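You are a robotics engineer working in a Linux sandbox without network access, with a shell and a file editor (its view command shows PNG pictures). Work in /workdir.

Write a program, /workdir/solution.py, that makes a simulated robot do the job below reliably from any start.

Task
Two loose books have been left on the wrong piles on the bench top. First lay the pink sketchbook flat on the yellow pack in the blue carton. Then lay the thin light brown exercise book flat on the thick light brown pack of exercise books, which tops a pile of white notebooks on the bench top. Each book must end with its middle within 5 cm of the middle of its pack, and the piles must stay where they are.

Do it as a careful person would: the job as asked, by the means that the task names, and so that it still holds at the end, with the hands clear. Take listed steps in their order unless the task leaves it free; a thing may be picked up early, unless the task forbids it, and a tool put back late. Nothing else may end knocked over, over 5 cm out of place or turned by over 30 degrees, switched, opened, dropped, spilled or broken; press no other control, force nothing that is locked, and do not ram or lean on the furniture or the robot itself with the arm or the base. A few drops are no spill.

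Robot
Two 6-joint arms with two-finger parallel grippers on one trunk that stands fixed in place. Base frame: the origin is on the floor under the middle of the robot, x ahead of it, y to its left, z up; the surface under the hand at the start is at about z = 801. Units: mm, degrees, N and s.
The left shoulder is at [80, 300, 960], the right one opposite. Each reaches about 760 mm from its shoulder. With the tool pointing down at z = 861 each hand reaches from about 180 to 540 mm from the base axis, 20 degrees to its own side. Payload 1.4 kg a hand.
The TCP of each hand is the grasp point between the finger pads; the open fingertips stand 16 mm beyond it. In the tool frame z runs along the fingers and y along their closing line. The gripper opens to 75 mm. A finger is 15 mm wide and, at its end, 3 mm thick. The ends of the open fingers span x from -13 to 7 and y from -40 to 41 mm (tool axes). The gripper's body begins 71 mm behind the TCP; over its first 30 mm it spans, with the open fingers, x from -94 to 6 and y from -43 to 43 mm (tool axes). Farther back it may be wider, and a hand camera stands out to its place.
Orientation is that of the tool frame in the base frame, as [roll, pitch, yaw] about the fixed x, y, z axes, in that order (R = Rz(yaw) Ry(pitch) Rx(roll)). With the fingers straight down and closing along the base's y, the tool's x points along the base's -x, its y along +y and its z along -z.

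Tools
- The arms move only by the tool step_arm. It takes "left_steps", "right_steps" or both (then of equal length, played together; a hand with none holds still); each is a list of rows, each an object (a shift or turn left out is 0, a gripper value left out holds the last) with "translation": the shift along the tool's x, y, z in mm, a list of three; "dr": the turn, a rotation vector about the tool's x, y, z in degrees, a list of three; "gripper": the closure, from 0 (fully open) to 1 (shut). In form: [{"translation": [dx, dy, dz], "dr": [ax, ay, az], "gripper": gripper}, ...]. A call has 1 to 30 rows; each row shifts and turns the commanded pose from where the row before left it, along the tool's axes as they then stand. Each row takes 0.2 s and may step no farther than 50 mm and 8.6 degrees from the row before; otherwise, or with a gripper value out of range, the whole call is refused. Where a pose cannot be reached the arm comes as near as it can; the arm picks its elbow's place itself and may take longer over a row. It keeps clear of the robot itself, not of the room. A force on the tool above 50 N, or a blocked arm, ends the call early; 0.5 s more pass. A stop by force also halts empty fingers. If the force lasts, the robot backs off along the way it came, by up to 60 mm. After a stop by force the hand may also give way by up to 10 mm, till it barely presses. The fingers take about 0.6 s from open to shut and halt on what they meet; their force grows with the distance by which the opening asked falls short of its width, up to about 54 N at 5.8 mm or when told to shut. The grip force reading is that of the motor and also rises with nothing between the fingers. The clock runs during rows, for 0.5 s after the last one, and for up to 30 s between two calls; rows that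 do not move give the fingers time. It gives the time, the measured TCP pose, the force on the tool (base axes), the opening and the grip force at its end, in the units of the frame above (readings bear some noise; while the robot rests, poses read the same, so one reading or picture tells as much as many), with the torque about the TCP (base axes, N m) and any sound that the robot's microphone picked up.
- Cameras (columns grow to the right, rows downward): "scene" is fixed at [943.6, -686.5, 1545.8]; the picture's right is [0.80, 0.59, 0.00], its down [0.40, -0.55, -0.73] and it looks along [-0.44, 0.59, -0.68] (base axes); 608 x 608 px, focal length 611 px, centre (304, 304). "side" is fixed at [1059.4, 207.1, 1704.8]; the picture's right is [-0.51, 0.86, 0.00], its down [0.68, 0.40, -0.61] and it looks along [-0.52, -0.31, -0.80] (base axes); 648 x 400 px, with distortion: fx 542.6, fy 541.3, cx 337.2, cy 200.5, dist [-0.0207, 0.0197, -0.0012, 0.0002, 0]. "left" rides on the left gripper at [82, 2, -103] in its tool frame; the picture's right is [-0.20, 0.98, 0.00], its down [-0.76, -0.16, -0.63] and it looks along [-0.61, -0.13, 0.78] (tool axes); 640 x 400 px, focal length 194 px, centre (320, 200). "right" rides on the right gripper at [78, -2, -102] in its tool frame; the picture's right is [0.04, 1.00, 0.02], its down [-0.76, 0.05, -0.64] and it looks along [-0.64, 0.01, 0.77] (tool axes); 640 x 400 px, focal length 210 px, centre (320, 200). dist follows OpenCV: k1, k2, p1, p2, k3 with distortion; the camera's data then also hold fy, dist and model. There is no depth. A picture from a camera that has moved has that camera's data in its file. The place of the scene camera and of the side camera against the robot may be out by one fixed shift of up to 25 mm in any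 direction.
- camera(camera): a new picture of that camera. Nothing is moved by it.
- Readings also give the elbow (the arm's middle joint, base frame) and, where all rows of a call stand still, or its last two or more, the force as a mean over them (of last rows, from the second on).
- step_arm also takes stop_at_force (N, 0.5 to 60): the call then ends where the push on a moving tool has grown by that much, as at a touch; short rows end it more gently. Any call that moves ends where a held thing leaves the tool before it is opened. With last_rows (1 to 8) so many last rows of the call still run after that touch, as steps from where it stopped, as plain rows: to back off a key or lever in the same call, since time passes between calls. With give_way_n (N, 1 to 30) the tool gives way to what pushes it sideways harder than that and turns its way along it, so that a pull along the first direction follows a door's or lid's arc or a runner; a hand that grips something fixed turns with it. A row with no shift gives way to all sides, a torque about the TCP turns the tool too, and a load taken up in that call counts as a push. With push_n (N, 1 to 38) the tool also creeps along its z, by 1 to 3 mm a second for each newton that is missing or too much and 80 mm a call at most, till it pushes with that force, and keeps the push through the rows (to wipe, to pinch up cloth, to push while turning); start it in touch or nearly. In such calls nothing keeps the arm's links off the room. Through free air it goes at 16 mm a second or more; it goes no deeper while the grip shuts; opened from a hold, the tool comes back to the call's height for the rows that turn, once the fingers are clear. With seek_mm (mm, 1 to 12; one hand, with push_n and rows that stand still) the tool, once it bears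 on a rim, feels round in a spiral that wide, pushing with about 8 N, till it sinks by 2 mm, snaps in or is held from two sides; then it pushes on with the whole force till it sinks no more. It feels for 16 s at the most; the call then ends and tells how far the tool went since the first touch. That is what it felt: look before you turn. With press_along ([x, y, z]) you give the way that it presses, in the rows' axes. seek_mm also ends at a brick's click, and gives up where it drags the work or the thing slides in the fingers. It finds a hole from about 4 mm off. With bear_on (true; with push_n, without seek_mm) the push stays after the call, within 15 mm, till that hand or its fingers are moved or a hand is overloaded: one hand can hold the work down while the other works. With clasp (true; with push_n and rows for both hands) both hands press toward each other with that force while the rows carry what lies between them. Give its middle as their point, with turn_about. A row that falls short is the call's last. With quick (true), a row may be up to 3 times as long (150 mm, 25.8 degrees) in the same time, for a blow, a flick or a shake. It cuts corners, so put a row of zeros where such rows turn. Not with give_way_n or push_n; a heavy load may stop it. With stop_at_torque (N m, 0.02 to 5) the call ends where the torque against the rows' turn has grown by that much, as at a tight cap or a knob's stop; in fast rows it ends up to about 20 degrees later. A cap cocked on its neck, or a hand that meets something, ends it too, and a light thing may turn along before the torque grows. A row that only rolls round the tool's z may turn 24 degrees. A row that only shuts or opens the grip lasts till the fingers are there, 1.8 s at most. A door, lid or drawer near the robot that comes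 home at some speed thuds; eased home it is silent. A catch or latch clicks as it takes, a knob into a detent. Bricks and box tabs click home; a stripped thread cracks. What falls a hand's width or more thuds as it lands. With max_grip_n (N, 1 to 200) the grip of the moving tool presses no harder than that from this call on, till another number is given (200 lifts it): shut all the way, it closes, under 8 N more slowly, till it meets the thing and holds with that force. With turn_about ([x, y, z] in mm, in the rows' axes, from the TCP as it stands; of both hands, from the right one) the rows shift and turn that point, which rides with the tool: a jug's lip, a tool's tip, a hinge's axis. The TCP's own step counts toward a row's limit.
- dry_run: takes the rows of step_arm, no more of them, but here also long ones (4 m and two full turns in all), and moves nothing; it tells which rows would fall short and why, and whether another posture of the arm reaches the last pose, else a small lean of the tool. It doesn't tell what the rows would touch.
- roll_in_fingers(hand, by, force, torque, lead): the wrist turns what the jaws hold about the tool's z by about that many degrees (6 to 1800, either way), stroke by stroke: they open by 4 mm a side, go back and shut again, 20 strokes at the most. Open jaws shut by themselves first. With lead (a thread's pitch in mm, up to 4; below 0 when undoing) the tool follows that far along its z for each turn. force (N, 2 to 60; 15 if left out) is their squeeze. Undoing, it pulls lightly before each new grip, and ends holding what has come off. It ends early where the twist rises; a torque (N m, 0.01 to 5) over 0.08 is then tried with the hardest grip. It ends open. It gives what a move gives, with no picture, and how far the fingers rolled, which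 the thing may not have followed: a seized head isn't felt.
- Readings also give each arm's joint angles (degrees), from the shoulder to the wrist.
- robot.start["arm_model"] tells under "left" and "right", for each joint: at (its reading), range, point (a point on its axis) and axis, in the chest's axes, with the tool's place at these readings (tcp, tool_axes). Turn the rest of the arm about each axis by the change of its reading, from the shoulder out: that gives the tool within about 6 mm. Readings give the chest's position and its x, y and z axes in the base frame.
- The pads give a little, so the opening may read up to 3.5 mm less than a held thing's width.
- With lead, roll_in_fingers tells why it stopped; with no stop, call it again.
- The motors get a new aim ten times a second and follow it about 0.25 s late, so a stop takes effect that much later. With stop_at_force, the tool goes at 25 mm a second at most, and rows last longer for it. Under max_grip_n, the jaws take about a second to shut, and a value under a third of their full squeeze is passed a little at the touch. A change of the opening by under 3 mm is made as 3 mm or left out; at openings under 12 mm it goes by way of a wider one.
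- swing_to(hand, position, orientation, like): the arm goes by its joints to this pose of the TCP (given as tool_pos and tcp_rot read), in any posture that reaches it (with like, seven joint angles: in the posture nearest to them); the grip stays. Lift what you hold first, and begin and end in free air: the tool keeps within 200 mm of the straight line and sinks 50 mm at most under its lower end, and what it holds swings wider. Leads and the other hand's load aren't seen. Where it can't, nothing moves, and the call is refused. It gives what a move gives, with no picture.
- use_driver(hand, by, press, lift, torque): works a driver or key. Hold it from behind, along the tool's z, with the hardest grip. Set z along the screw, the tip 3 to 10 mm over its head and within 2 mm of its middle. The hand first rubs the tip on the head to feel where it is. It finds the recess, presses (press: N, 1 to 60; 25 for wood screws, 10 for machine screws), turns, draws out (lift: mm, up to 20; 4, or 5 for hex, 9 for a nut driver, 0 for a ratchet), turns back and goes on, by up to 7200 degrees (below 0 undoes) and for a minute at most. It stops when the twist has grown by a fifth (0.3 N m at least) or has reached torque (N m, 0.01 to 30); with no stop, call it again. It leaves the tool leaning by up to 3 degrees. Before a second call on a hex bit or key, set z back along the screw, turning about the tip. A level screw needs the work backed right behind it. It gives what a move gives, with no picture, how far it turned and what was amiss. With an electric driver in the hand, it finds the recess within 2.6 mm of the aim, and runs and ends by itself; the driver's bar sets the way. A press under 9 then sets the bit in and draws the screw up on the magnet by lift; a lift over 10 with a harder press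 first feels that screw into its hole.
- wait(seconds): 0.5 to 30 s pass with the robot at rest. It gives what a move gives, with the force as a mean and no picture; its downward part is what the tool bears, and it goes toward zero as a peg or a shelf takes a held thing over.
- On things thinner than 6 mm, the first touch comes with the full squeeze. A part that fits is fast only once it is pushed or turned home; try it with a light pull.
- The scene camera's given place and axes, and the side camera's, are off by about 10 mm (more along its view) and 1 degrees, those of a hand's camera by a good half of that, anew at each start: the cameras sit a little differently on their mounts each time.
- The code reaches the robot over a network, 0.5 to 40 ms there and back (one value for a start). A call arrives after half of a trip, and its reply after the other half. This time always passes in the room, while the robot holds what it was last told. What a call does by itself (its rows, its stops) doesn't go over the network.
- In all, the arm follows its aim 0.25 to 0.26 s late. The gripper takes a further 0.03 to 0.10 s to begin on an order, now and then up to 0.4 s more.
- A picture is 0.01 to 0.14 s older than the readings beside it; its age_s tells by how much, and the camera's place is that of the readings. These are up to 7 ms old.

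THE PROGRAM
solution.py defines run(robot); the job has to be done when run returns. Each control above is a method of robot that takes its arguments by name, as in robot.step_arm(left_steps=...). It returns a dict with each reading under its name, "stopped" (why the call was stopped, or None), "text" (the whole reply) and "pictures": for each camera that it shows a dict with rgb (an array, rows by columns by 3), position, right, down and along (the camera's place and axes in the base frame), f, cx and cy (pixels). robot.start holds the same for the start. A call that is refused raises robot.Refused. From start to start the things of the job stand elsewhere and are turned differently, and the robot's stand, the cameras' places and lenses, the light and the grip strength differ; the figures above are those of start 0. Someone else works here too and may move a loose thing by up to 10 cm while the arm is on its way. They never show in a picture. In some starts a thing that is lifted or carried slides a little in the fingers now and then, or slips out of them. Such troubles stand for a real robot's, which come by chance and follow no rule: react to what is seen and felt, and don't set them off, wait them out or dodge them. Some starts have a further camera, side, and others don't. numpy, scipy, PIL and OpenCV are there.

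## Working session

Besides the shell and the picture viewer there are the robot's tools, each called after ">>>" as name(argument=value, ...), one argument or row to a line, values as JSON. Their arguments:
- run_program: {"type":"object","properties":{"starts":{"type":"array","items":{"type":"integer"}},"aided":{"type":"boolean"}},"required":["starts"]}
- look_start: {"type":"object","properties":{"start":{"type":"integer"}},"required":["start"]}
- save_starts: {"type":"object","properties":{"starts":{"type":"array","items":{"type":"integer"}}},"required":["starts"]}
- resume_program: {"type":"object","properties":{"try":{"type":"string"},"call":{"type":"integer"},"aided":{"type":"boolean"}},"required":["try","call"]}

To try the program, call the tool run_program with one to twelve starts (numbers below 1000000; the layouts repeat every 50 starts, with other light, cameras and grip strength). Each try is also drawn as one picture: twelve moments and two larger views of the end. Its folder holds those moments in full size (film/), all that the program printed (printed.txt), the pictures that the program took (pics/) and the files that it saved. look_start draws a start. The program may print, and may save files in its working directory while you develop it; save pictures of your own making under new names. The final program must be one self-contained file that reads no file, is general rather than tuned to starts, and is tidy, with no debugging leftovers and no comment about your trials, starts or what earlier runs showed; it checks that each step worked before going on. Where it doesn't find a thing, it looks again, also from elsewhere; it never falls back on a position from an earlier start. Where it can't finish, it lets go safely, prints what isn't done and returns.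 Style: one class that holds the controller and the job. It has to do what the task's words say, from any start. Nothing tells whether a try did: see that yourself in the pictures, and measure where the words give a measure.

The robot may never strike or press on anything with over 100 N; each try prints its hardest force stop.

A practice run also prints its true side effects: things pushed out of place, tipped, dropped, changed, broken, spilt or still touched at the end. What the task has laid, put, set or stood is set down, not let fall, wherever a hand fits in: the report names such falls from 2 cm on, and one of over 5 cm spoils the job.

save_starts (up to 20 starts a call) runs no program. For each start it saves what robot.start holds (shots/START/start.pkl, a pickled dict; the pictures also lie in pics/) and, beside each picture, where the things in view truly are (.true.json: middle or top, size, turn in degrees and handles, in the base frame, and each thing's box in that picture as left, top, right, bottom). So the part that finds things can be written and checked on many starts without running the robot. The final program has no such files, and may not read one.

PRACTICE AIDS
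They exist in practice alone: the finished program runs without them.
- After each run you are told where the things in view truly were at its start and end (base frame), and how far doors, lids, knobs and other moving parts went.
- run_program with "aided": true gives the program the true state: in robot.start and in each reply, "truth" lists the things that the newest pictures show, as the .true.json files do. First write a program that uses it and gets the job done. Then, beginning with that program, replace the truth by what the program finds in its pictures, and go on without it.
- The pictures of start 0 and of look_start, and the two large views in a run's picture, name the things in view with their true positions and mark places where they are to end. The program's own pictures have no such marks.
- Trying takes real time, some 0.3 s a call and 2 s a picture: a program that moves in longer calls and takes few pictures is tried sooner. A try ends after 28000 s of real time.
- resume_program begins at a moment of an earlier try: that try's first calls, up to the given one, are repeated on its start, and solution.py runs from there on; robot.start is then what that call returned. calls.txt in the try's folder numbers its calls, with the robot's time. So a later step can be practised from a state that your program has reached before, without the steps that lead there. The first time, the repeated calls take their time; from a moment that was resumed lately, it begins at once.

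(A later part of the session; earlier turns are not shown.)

```bash
cd /workdir; ls; ls dev runs; cat dev/p1_head.py
```

```text
dev
pics
runs
shots
solution.py
start0
dev:
base.py
col.py
geo.py
kin.py
m.png
m2.png
mont.py
p1_head.py
p2_see.py
proto.py
t_see.py
tips.py
tips2.py

runs:
003_start0
004_start0
004_start27
005_start16
005_start27
005_start9
006_start16
006_start27
006_start31
007_start16
007_start27
007_start38
"""Lay two loose books on their packs.

The books and packs are tracked as rectangles whose edges are fitted in all cameras, together with the errors of
the cameras' places. A book is slid on its pile until an edge stands out toward the robot, pinched there by its
faces, carried over, set down far edge first, and checked.
"""
import itertools
import math
from types import SimpleNamespace

import cv2
import numpy as np
from scipy.spatial.transform import Rotation

UP = np.array([0.0, 0.0, 1.0])
HANDS = {"left": 1, "right": -1}

# Things: colour, rough size (width, length, thickness) and rough height of the top over the bench, in mm.
THINGS = {
    "sketchbook": SimpleNamespace(colour="pink", size=(150.0, 200.0, 9.0), height=119.0),
    "exercise book": SimpleNamespace(colour="brown", size=(181.0, 186.0, 6.0), height=106.0),
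    "yellow pack": SimpleNamespace(colour="yellow", size=(150.0, 210.0, 30.0), height=148.0),
    "brown pack": SimpleNamespace(colour="brown", size=(150.0, 210.0, 40.0), height=110.0),
    "blue pack": SimpleNamespace(colour="blue", size=(150.0, 210.0, 30.0), height=100.0),
}
GOALS = {"sketchbook": "yellow pack", "exercise book": "brown pack"}
PACKS = [name for name in THINGS if name not in GOALS]
ROUGH_BENCH_Z = 801.0
BENCH_AREA = np.array([[250.0, -650.0], [950.0, 650.0]])

# Ranges of hue (degrees) and saturation in the plane (log R/G, log B/G), taken against the room's grey.
COLOURS = {
    "pink": (-15, 55, 0.085, 0.33),
    "brown": (-71, -42, 0.22, 0.8),
    "yellow": (-97, -71, 0.33, 1.3),
    "blue": (95, 150, 0.14, 0.7),
}

# The estimate holds for each thing x, y, z, yaw, two tilts, width and length, and for each camera a shift and a turn.
SLOTS = {name: np.arange(8) + 8 * k for k, name in enumerate(THINGS)}
SLOTS.update({name: np.arange(6) + 8 * len(THINGS) + 6 * k for k, name in enumerate(["scene", "side", *HANDS])})
FIXED_CAMERA_DOUBT = (18.0, 18.0, 18.0, 1.0, 1.0, 1.0)
HAND_DOUBT = (6.0, 6.0, 6.0, 3.0, 3.0, 3.0)
CORNERS = np.array([[1, -1], [1, 1], [-1, 1], [-1, -1]]) / 2

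# Arm. Joints: swing, shoulder, elbow, wrist pitch, wrist yaw, roll.
SWING_AXIS = np.array([60.0, 300.0])
SHOULDER_OUT, SHOULDER_Z = 20.0, 960.0
UPPER_ARM, FOREARM, FOREARM_BEND = 264.0, 252.3, 13.75
WRIST_LINK = 74.0
WRIST_TO_TCP = np.array([44.0, 0.0, 166.0])
JOINT_LOW = np.array([-100.0, -88.0, 18.0, -88.0, -88.0, -118.0])
JOINT_HIGH = np.array([100.0, 118.0, 175.0, 88.0, 88.0, 118.0])
JOINT_STIFFNESS = np.array([80.0, 80.0, 80.0, 10.0, 10.0, 10.0])  # N m per radian
JOINT_FRICTION = np.array([0.15, 0.7, 0.7, 0.4, 0.3, 0.3])  # degrees by which a joint trails its aim
LEVEL_TOOL = np.array([[0.0, 0.0, 1.0], [0.0, 1.0, 0.0], [-1.0, 0.0, 0.0]])
TUCKED = np.array([0.0, -40.0, 110.0, 70.0, 0.0, 0.0])

# Gripper, in tool axes.
FULL_GAP = 75.0
FINGERTIP = np.array([-3.0, 0.0, 16.0])
TIP_THICKNESS = 3.5
OPEN_FINGER_OUTLINE = np.array([[-35, 37.5, -28], [-13, 37.5, 4], [4, 37.5, 15.5], [5, 41, 16], [5, 46.2, -11],
                                [5, 59.8, -44]])


def turn(axis, degrees):
    c, s = math.cos(math.radians(degrees)), math.sin(math.radians(degrees))
    if axis == "y":
        return np.array([[c, 0.0, s], [0.0, 1.0, 0.0], [-s, 0.0, c]])
    return np.array([[c, -s, 0.0], [s, c, 0.0], [0.0, 0.0, 1.0]])


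def spin(vector):
    """Matrix of a rotation vector in degrees."""
    return cv2.Rodrigues(np.radians(np.asarray(vector, float)))[0]


def spin_between(axes, other):
    """Rotation vector in degrees, in the first frame, that leads to the second."""
    return Rotation.from_matrix(axes.T @ other).as_rotvec(degrees=True)


def towards(degrees):
    return turn("z", degrees)[:, 0]


def bearing(vector):
    return math.degrees(math.atan2(vector[1], vector[0]))


def wrap(degrees, period=360.0):
    return (degrees + period / 2) % period - period / 2


def level(vector):
    return vector * (1.0, 1.0, 0.0)


def length(vectors):
    return np.linalg.norm(vectors, axis=-1)


def grid(*ranges):
    return np.stack(np.meshgrid(*ranges, indexing="ij"), axis=-1).reshape(-1, len(ranges)).astype(float)


def tool_axes(heading, pitch, roll):
    """Tool pointing along `heading`, `pitch` below level; with a roll of +-90 the fingers close up and down."""
    return turn("z", heading) @ turn("y", pitch) @ LEVEL_TOOL @ turn("z", roll)


def tip_pose(tip, axes):
    """Pose of the TCP that puts the point between the fingertips at `tip`."""
    return tip - axes @ FINGERTIP, axes


def shifted(pose, shift):
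    return pose[0] + shift, pose[1]


def blend(start, end, share):
    return start[0] + share * (end[0] - start[0]), start[1] @ spin(share * spin_between(start[1], end[1]))


def arm_base(hand):
    return np.array([SWING_AXIS[0], SWING_AXIS[1] * HANDS[hand], SHOULDER_Z])


def arm_pose(hand, joints):
    """Pose of the TCP at these joint angles."""
    swing, shoulder, elbow, pitch, yaw, roll = joints
    slopes = np.array([shoulder, shoulder + elbow - FOREARM_BEND, shoulder + elbow + pitch]) - 90
    links = np.array([UPPER_ARM, FOREARM, WRIST_LINK])
    wrist = (SHOULDER_OUT + links @ np.cos(np.radians(slopes)), 0.0, -links @ np.sin(np.radians(slopes)))
    axes = turn("z", swing) @ turn("y", slopes[2]) @ turn("z", yaw) @ LEVEL_TOOL @ turn("z", roll)
    return arm_base(hand) + turn("z", swing) @ wrist + axes @ WRIST_TO_TCP, axes


def arm_joints(hand, pose):
    """Joint angles for a pose of the TCP, elbow up; beyond reach the elbow comes out straight."""
    position, axes = pose
    wrist = position - axes @ WRIST_TO_TCP - arm_base(hand)
    swing = bearing(wrist)
    local = turn("z", -swing) @ axes
    yaw = math.degrees(math.atan2(local[1, 2], math.hypot(local[0, 2], local[2, 2])))
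    slope = math.degrees(math.atan2(-local[2, 2], local[0, 2]))
    roll = bearing((turn("y", slope) @ turn("z", yaw) @ LEVEL_TOOL).T @ local[:, 0])
    out = math.hypot(wrist[0], wrist[1]) - SHOULDER_OUT - WRIST_LINK * math.cos(math.radians(slope))
    up = wrist[2] + WRIST_LINK * math.sin(math.radians(slope))
    cosine = (out ** 2 + up ** 2 - UPPER_ARM ** 2 - FOREARM ** 2) / (2 * UPPER_ARM * FOREARM)
    bend = math.acos(max(-1.0, min(1.0, cosine)))
    shoulder = bearing((up, out)) - bearing((UPPER_ARM + FOREARM * math.cos(bend), FOREARM * math.sin(bend)))
    elbow = math.degrees(bend) + FOREARM_BEND
    return np.array([swing, shoulder, elbow, slope + 90 - shoulder - elbow, yaw, roll])


def joint_margin(hand, *poses):
    """Degrees left to the nearest joint limit over these poses."""
    joints = np.array([arm_joints(hand, pose) for pose in poses])
    return min((joints - JOINT_LOW).min(), (JOINT_HIGH - joints).min())


def joint_give(hand, joints, force):
    """How far beyond `joints` the soft motors must aim for the fingertips to exert `force`."""
    def tip(angles):
        position, axes = arm_pose(hand, angles)
        return position + axes @ FINGERTIP

    levers = np.array([tip(joints + step) - tip(joints - step) for step in np.eye(6) / 2]) / math.radians(1) / 1000
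    return np.degrees(levers @ force / JOINT_STIFFNESS)


def sample(image, pixels):
    """Values of the image at these pixel places; zero outside it."""
    flat = np.clip(pixels - 0.5, -10, 5000).astype(np.float32).reshape(len(pixels), -1, 2)
    return cv2.remap(image, flat, None, cv2.INTER_LINEAR).reshape(pixels.shape[:-1] + image.shape[2:])


def to_pixels(view, points):
    """Pixel places of points given in a camera's axes; those behind it land far outside the picture."""
    depth = points[..., 2:]
    return np.where(depth > 15, view.centre + view.focal * points[..., :2] / np.maximum(depth, 15), -1e4)


def in_picture(view, pixels, margin=3):
    return ((pixels > margin) & (pixels < np.array(view.light.shape[::-1]) - margin)).all(axis=-1)


def rim_points(count):
    """Points round the unit square, and the outward normal at each."""
    shares = (np.arange(count)[:, None] + 1) / (count + 1)
    sides = list(zip(CORNERS, np.roll(CORNERS, -1, axis=0)))
    return np.vstack([a + shares * (b - a) for a, b in sides]), np.repeat([a + b for a, b in sides], count, axis=0)


def on_face(box, spots):
    """Base-frame places of points given in mm on a box's top face."""
    return box.top + spots @ box.axes[:, :2].T


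def beyond_rim(box, points):
    """How far points lie outside a box's outline seen from above; negative inside."""
    excess = np.abs((points - box.top) @ turn("z", box.yaw)[:, :2]) - box.size / 2
    return length(np.maximum(excess, 0)) + np.minimum(excess.max(axis=-1), 0)
```

```bash
cd /workdir; cat dev/p2_see.py; cat dev/t_see.py
```

```text
class BookJob:
    """The controller and the job."""

    def __init__(self, robot):
        self.robot = robot
        self.readings = robot.start
        self.fixed_cameras = [name for name in ("scene", "side") if name in robot.start["pictures"]]
        self.estimate = np.zeros(sum(len(slots) for slots in SLOTS.values()))
        self.covariance = np.eye(len(self.estimate))
        for camera in self.fixed_cameras:
            self.assume(camera, np.zeros(6), FIXED_CAMERA_DOUBT)
        self.aligned = set()
        self.seen = {}
        self.held = None
        self.grey = {}
        self.mount = {hand: np.zeros(3) for hand in HANDS}
        self.aim = {hand: self.read_pose(hand) for hand in HANDS}
        self.joints = {hand: arm_joints(hand, self.aim[hand]) for hand in HANDS}
        self.trend = {hand: np.zeros(6) for hand in HANDS}
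        self.trim = {hand: np.zeros(6) for hand in HANDS}

    # ---- the estimate ----

    def assume(self, name, values, doubt):
        """Set the leading values of a thing or camera and forget what was known of them."""
        slots = SLOTS[name][:len(values)]
        self.estimate[slots] = values
        self.covariance[slots, :] = 0
        self.covariance[:, slots] = 0
        self.covariance[slots, slots] = np.square(doubt)

    def box(self, name, estimate=None):
        values = (self.estimate if estimate is None else estimate)[SLOTS[name]]
        return SimpleNamespace(top=values[:3], yaw=values[3], size=values[6:], thickness=THINGS[name].size[2],
                               axes=spin((*values[4:6], 0)) @ turn("z", values[3]))

    def lying(self):
        return [name for name in THINGS if name in self.seen and name != self.held]

    def pack_under(self, book):
        box = self.box(book)
        for name in PACKS:
            pack = self.box(name)
            if name in self.seen and beyond_rim(pack, box.top) < 0 and abs(box.top[2] - box.thickness - pack.top[2]) < 14:
                return name
        return None

    # ---- seeing ----

    def read_pose(self, hand):
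        return (np.array(self.readings[hand + "_tool_pos"]),
                Rotation.from_euler("xyz", self.readings[hand + "_tcp_rot"], degrees=True).as_matrix())

    def view(self, camera, picture=None):
        """A picture, new unless given, with its camera's place and a mask for each colour."""
        picture = picture or self.robot.camera(camera=camera)["pictures"][camera]
        rgb, focal = picture["rgb"], np.array([picture["f"], picture.get("fy", picture["f"])])
        if "dist" in picture:
            lens = np.array([[focal[0], 0, picture["cx"]], [0, focal[1], picture["cy"]], [0, 0, 1]])
            rgb = cv2.undistort(rgb, lens, np.asarray(picture["dist"], float))
        rgb = rgb.astype(np.float32)
        smooth = cv2.GaussianBlur(rgb, (0, 0), 1.0)
        light = smooth.mean(axis=2)
        chroma = np.log(smooth[..., ::2] + 4) - np.log(smooth[..., 1:2] + 4)
        if camera not in self.grey:
            plain = (light > 0.8 * np.median(light)) & (np.abs(chroma).max(axis=2) < 0.3)
            self.grey[camera] = np.median(chroma[plain], axis=0)
        chroma -= self.grey[camera]
        hue, saturation = np.degrees(np.arctan2(chroma[..., 1], chroma[..., 0])), length(chroma)
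        lit = light > 0.35 * np.percentile(light, 95)
        masks = {colour: lit & (hue > low) & (hue < high) & (saturation > pale) & (saturation < deep)
                 for colour, (low, high, pale, deep) in COLOURS.items()}
        axes = np.array([picture["right"], picture["down"], picture["along"]], float).T
        pivot = position = np.array(picture["position"], float)
        if camera in HANDS:
            pivot, position = self.read_pose(camera)[0], position + axes @ self.mount[camera]
        return SimpleNamespace(camera=camera, rgb=cv2.GaussianBlur(rgb, (0, 0), 0.7), light=light, masks=masks,
                               faces={}, position=position, pivot=pivot, axes=axes, focal=focal,
                               centre=np.array([picture["cx"], picture["cy"]]))

    def calibrate_mount(self, hand, views):
        """Find where the hand's camera truly sits from the outline of the open fingers; the last view is current."""
        last, (position, axes) = views[-1], self.read_pose(hand)
        points, normals = [], []
        for side in (1, -1):
            outline = (position + (OPEN_FINGER_OUTLINE * (1, side, 1)) @ axes.T - last.position) @ last.axes
            pixels = to_pixels(last, outline)
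            for k, (dx, dy) in enumerate(np.diff(pixels, axis=0)):
                for share in np.linspace(0.1, 0.9, 6):
                    points.append(outline[k] + share * (outline[k + 1] - outline[k]))
                    normals.append(side * np.array([dy, -dx]) / math.hypot(dx, dy))
        best = np.zeros(3)
        for step, reach in ((1.5, 2.5), (0.3, 1.5)):
            steps = np.arange(-9, 10) * step
            shifts = best + grid(steps, steps, 1.8 * steps)
            pixels, across = to_pixels(last, np.array(points) - shifts[:, None]), reach * np.array(normals)
            contrast = sum(np.tanh(2 * np.log((sample(view.light, pixels + across) + 8)
                                              / (sample(view.light, pixels - across) + 8))) for view in views)
            best = shifts[contrast.mean(axis=1).argmax()]
        self.mount[hand] = best
        last.position = last.position + last.axes @ best

    def in_camera(self, view, points, estimate=None):
        error = (self.estimate if estimate is None else estimate)[SLOTS[view.camera]]
        return ((points - view.pivot - error[:3]) @ spin(error[3:]) + view.pivot - view.position) @ view.axes

    def project(self, view, points, estimate=None):
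        return to_pixels(view, self.in_camera(view, points, estimate))

    def face_mask(self, view, name):
        """Pixels with the thing's colour and the brightness of its top, which leaves out its darker sides."""
        if name not in view.faces:
            mask = view.masks[THINGS[name].colour]
            region = mask
            if name in self.seen:
                box = self.box(name)
                spots = grid(np.linspace(-0.5, 0.5, 25), np.linspace(-0.5, 0.5, 25)) * box.size
                pixels = self.project(view, on_face(box, spots))
                columns, rows = pixels[in_picture(view, pixels)].astype(int).T
                hits = mask[rows, columns]
                if hits.sum() > 25:
                    region = rows[hits], columns[hits]
            floor = 0.74 * np.percentile(view.light[region], 70) if mask.any() else 0
            view.faces[name] = (mask & (view.light > floor)).astype(np.float32)
        return view.faces[name]

    def align(self, view):
        """Turn a camera roughly so that the known things fall on their colours."""
        spots, normals = rim_points(10)
        rims = []
        for name in self.lying():
            box = self.box(name)
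            rings = [self.in_camera(view, on_face(box, spots * box.size + offset * normals)) for offset in (-10, 10)]
            rims.append((cv2.blur(self.face_mask(view, name), (5, 5)), rings))
        best, widest = np.zeros(3), 10.0 if view.camera in HANDS else 4.5
        for reach in (widest, widest / 5):
            steps = np.linspace(-reach, reach, 15)
            spins = best + grid(steps, steps, 0.7 * steps[1::3])
            matrices = Rotation.from_rotvec(spins, degrees=True).as_matrix()
            score = -2 * (length(spins) / widest) ** 2
            for mask, rings in rims:
                inner, outer = (to_pixels(view, ring @ matrices) for ring in rings)
                score += ((sample(mask, inner) - sample(mask, outer)) * in_picture(view, outer)).sum(axis=1)
            best = spins[score.argmax()]
        slots = SLOTS[view.camera]
        before = spin(self.estimate[slots[3:]])
        after = before @ spin(view.axes @ best)
        self.estimate[slots[:3]] += (before - after) @ (view.position - view.pivot)
        self.estimate[slots[3:]] = spin_between(np.eye(3), after)
        self.aligned.add(view.camera)
        view.faces.clear()

    def search(self, name, views, height):
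        """The place at this height where the thing's outline fits its colour best, and the fit (0 to 1) there and
        at the place known so far."""
        cell = 4.0
        low, high = BENCH_AREA
        if name in PACKS and name in self.seen:
            low, high = self.box(name).top[:2] - 260, self.box(name).top[:2] + 260
        xs, ys = np.meshgrid(np.arange(low[0], high[0], cell), np.arange(low[1], high[1], cell))
        points = np.dstack([xs + cell / 2, ys + cell / 2, np.full(xs.shape, height)])
        colour = np.max([sample(self.face_mask(view, name), self.project(view, points)) for view in views], axis=0)
        hidden = np.zeros_like(colour)
        for book in GOALS:
            if name in PACKS and book in self.lying():
                hidden[beyond_rim(self.box(book), points) < 4] = 1
        colour *= 1 - hidden
        inside = colour + 0.6 * hidden
        spots, normals = rim_points(12)
        rim = spots * THINGS[name].size[:2]
        inner, outer = np.vstack([rim - 6 * normals, 0.6 * rim[::3]]), rim + 6 * normals

        def fit(places):
            def mean(image, ring):
                turned = np.exp(1j * np.radians(places[:, 2:])) * (ring @ (1, 1j))
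                return sample(image, (np.dstack([turned.real, turned.imag]) + places[:, None, :2] - low) / cell).mean(axis=1)
            return (mean(inside, inner) - 0.6 * mean(colour, outer)) * np.minimum(1, mean(colour, inner) / 0.12)

        near = cv2.blur(inside, (31, 31)) * (cv2.blur(colour, (51, 51)) > 0.04)
        middles = points[::3, ::3, :2][near[::3, ::3] >= max(0.75 * near.max(), 0.2)][:800]
        known = fit(self.estimate[None, SLOTS[name][[0, 1, 3]]])[0] if name in self.seen else 0.0
        if not len(middles):
            return None, 0.0, known
        places = np.vstack([np.c_[middles, np.full(len(middles), yaw)] for yaw in range(0, 180, 6)])
        steps = np.arange(-6, 7, 2)
        places = (places[np.argsort(-fit(places))[:8], None] + grid(steps, steps, steps / 2)).reshape(-1, 3)
        fits = fit(places)
        x, y, yaw = places[fits.argmax()]
        return np.array([x, y, height, yaw]), fits.max(), known

    def relocate(self, views):
        """Find things that are not known yet, or that lie elsewhere than thought; tell whether there were any."""
        changed = False
        for name, thing in THINGS.items():
            if name == self.held:
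                continue
            if name in self.seen:
                place, fit, known = self.search(name, views, self.box(name).top[2])
                if fit > max(0.55, known + 0.12):
                    self.assume(name, place, (30, 30, 2, 15))
                    changed = True
            else:
                benches = [self.box(other).top[2] - THINGS[other].height for other in self.seen] or [ROUGH_BENCH_Z]
                place, fit, _ = self.search(name, views, np.median(benches) + thing.height)
                if fit > 0.5:
                    self.assume(name, (*place, 0, 0, *thing.size[:2]), (60, 60, 20, 20, 0.2, 0.2, 1.5, 1.5))
                    self.seen[name] = 0.0
                    changed = True
        for view in views:
            view.faces.clear()
        return changed

    def find_edges(self, view, name, reach):
        """Points of the thing's top edges within `reach` pixels of where they are expected."""
        box, (spots, normals) = self.box(name), rim_points(16)
        rim = spots * box.size
        pixels = self.project(view, on_face(box, rim))
        along = self.project(view, on_face(box, rim + normals[:, ::-1] * (-1, 1))) - pixels
        outward = self.project(view, on_face(box, rim + normals)) - pixels
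        across = along[:, ::-1] * (-1, 1) / (length(along)[:, None] + 1e-9)
        across *= np.sign((across * outward).sum(axis=1))[:, None]
        usable = in_picture(view, pixels, 6)
        for book in GOALS:
            if name in PACKS and book in self.lying():
                usable &= beyond_rim(self.box(book), on_face(box, rim - 5 * normals)) > 5
        offsets = np.arange(-reach - 6, reach + 6.1, 0.5)
        lines = pixels[:, None] + offsets[:, None] * across[:, None]
        face = sample(self.face_mask(view, name), lines)
        slope = length(np.gradient(sample(view.rgb, lines), axis=1))
        before, after = np.roll(slope, 1, axis=1), np.roll(slope, -1, axis=1)
        step = np.mean([np.roll(face, k, axis=1) - np.roll(face, -k, axis=1) for k in range(3, 9)], axis=0)
        peaks = (slope >= before) & (slope > after) & (slope > 1.5) & (step > 0.55) & (np.abs(offsets) <= reach)
        merit = np.where(peaks & in_picture(view, lines), 2 + step - 0.3 * np.abs(offsets) / reach, 0)
        rows = np.flatnonzero(usable & merit.any(axis=1))
        at = rows, merit[rows].argmax(axis=1)
        found = offsets[at[1]] + 0.25 * (before[at] - after[at]) / (before[at] + after[at] - 2 * slope[at])
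        return SimpleNamespace(view=view, name=name, rows=rows, spots=spots[rows], across=across[rows],
                               pixels=pixels[rows] + found[:, None] * across[rows])

    def edge_misses(self, edges, estimate):
        box = self.box(edges.name, estimate)
        expected = self.project(edges.view, on_face(box, edges.spots * box.size), estimate)
        return ((edges.pixels - expected) * edges.across).sum(axis=1)

    def refine(self, views, prior):
        """Fit things and cameras to the edges in the views, and return the covariance that results."""
        stiffness = np.linalg.inv(self.covariance)
        nudges = 0.01 * np.eye(len(prior))
        for reach in (14, 10, 7, 5, 4, 3):
            matrix, vector = stiffness.copy(), stiffness @ (prior - self.estimate)
            agreeing = {name: set() for name in self.lying()}
            for view, name in itertools.product(views, agreeing):
                edges = self.find_edges(view, name, reach)
                if len(edges.rows) < 4:
                    continue
                slots = np.r_[SLOTS[name], SLOTS[view.camera]]
                misses = self.edge_misses(edges, self.estimate)
                slopes = np.array([misses - self.edge_misses(edges, self.estimate + nudges[k]) for k in slots]) / 0.01
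                weighted = slopes * 0.5 / (1 + (misses / (0.4 * reach)) ** 2) ** 2
                matrix[np.ix_(slots, slots)] += weighted @ slopes.T
                vector[slots] += weighted @ misses
                agreeing[name].update(edges.rows[np.abs(misses) < 1.5])
            for book in GOALS:
                pack = book in agreeing and self.pack_under(book)
                if pack:
                    link = (nudges[SLOTS[book][2]] - nudges[SLOTS[pack][2]]) / 0.01
                    matrix += np.outer(link, link)
                    vector += link * (THINGS[book].size[2] - link @ self.estimate)
            self.estimate += np.linalg.solve(matrix, vector)
        self.seen.update({name: len(rows) / 64 for name, rows in agreeing.items()})
        return np.linalg.inv(matrix)

    def update(self, views):
        """Bring the estimate up to date with these views. `seen` then tells the share of each outline they show."""
        for name in self.lying():
            slots = SLOTS[name][[0, 1, 3]]
            self.covariance[slots, slots] += np.square((8, 8, 4) if name in GOALS else (2, 2, 1))
        for view in views:
            if view.camera in HANDS:
                self.assume(view.camera, np.zeros(6), HAND_DOUBT)
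                self.aligned.discard(view.camera)
        cameras = np.concatenate([SLOTS[view.camera] for view in views])
        camera_prior = self.estimate[cameras]
        trusted = [view for view in views if view.camera in self.aligned]
        if trusted:
            self.relocate(trusted)
        for view in views:
            if len(self.seen) < 2:
                self.relocate([view])
        for view in views:
            if view.camera not in self.aligned:
                self.align(view)
        for final in (False, False, True):
            prior = self.estimate.copy()
            prior[cameras] = camera_prior
            covariance = self.refine(views, prior)
            if final or not self.relocate(views):
                break
        self.covariance = covariance
import sys,time,pickle,json
exec(open('p1_head.py').read()+open('p2_see.py').read())
from geo import alltruth,mont
np.set_printoptions(precision=1,suppress=True,linewidth=220)
def named(t):
    o={}
    for x in t:
        n={'sketchbook':'sketchbook','exercise book':'exercise book','exercise book pack of six':'brown pack'}.get(x['name'])
        if x['name']=='small notebook pack of five' and x['size'][2]<33: n='yellow pack' if x['centre'][1]>50 else 'blue pack'
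        if n:o[n]=np.r_[np.array(x['centre'])+UP*x['size'][2]/2,x['yaw']]
    return o
def draw(j,v):
    im=cv2.resize(v.rgb[...,::-1].astype(np.uint8),None,fx=1.5,fy=1.5)
    for n in j.lying():
        b=j.box(n);P=j.project(v,on_face(b,rim_points(30)[0]*b.size))
        for p in P[in_picture(v,P)]: im[int(p[1]*1.5),int(p[0]*1.5)]=(0,255,0)
        for p in j.find_edges(v,n,5).pixels: cv2.circle(im,(int(p[0]*1.5),int(p[1]*1.5)),1,(0,0,255),-1)
    return im
if __name__=='__main__':
  for i in (map(int,sys.argv[1:]) if sys.argv[1:] else range(40)):
    s=pickle.load(open(f'/workdir/shots/{i}/start.pkl','rb'));T=named(alltruth(i));out=[]
    for cams in (['scene'],['scene','side']):
        j=BookJob(SimpleNamespace(start=s));t0=time.time()
        V=[j.view(c,s['pictures'][c]) for c in cams];j.update(V)
        N=j.lying();A=np.array([j.box(n).top for n in N]);B=np.array([T[n][:3] for n in N])
        dy=np.array([wrap(j.box(n).yaw-T[n][3],90 if n=='exercise book' else 180) for n in N])
        E=(A-A[0])@turn('z',np.median(dy))-(B-B[0]);E-=np.median(E,0)
        out.append(f"{len(N)} e{length(E).round().astype(int)} y{np.abs(dy-np.median(dy)).max():.0f} s{(np.array([j.seen[n] for n in N])*10).astype(int)} {time.time()-t0:.1f}s")
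    print(i,' | '.join(out))
    if sys.argv[1:]: mont([draw(j,v) for v in V],'m.png',2)
```

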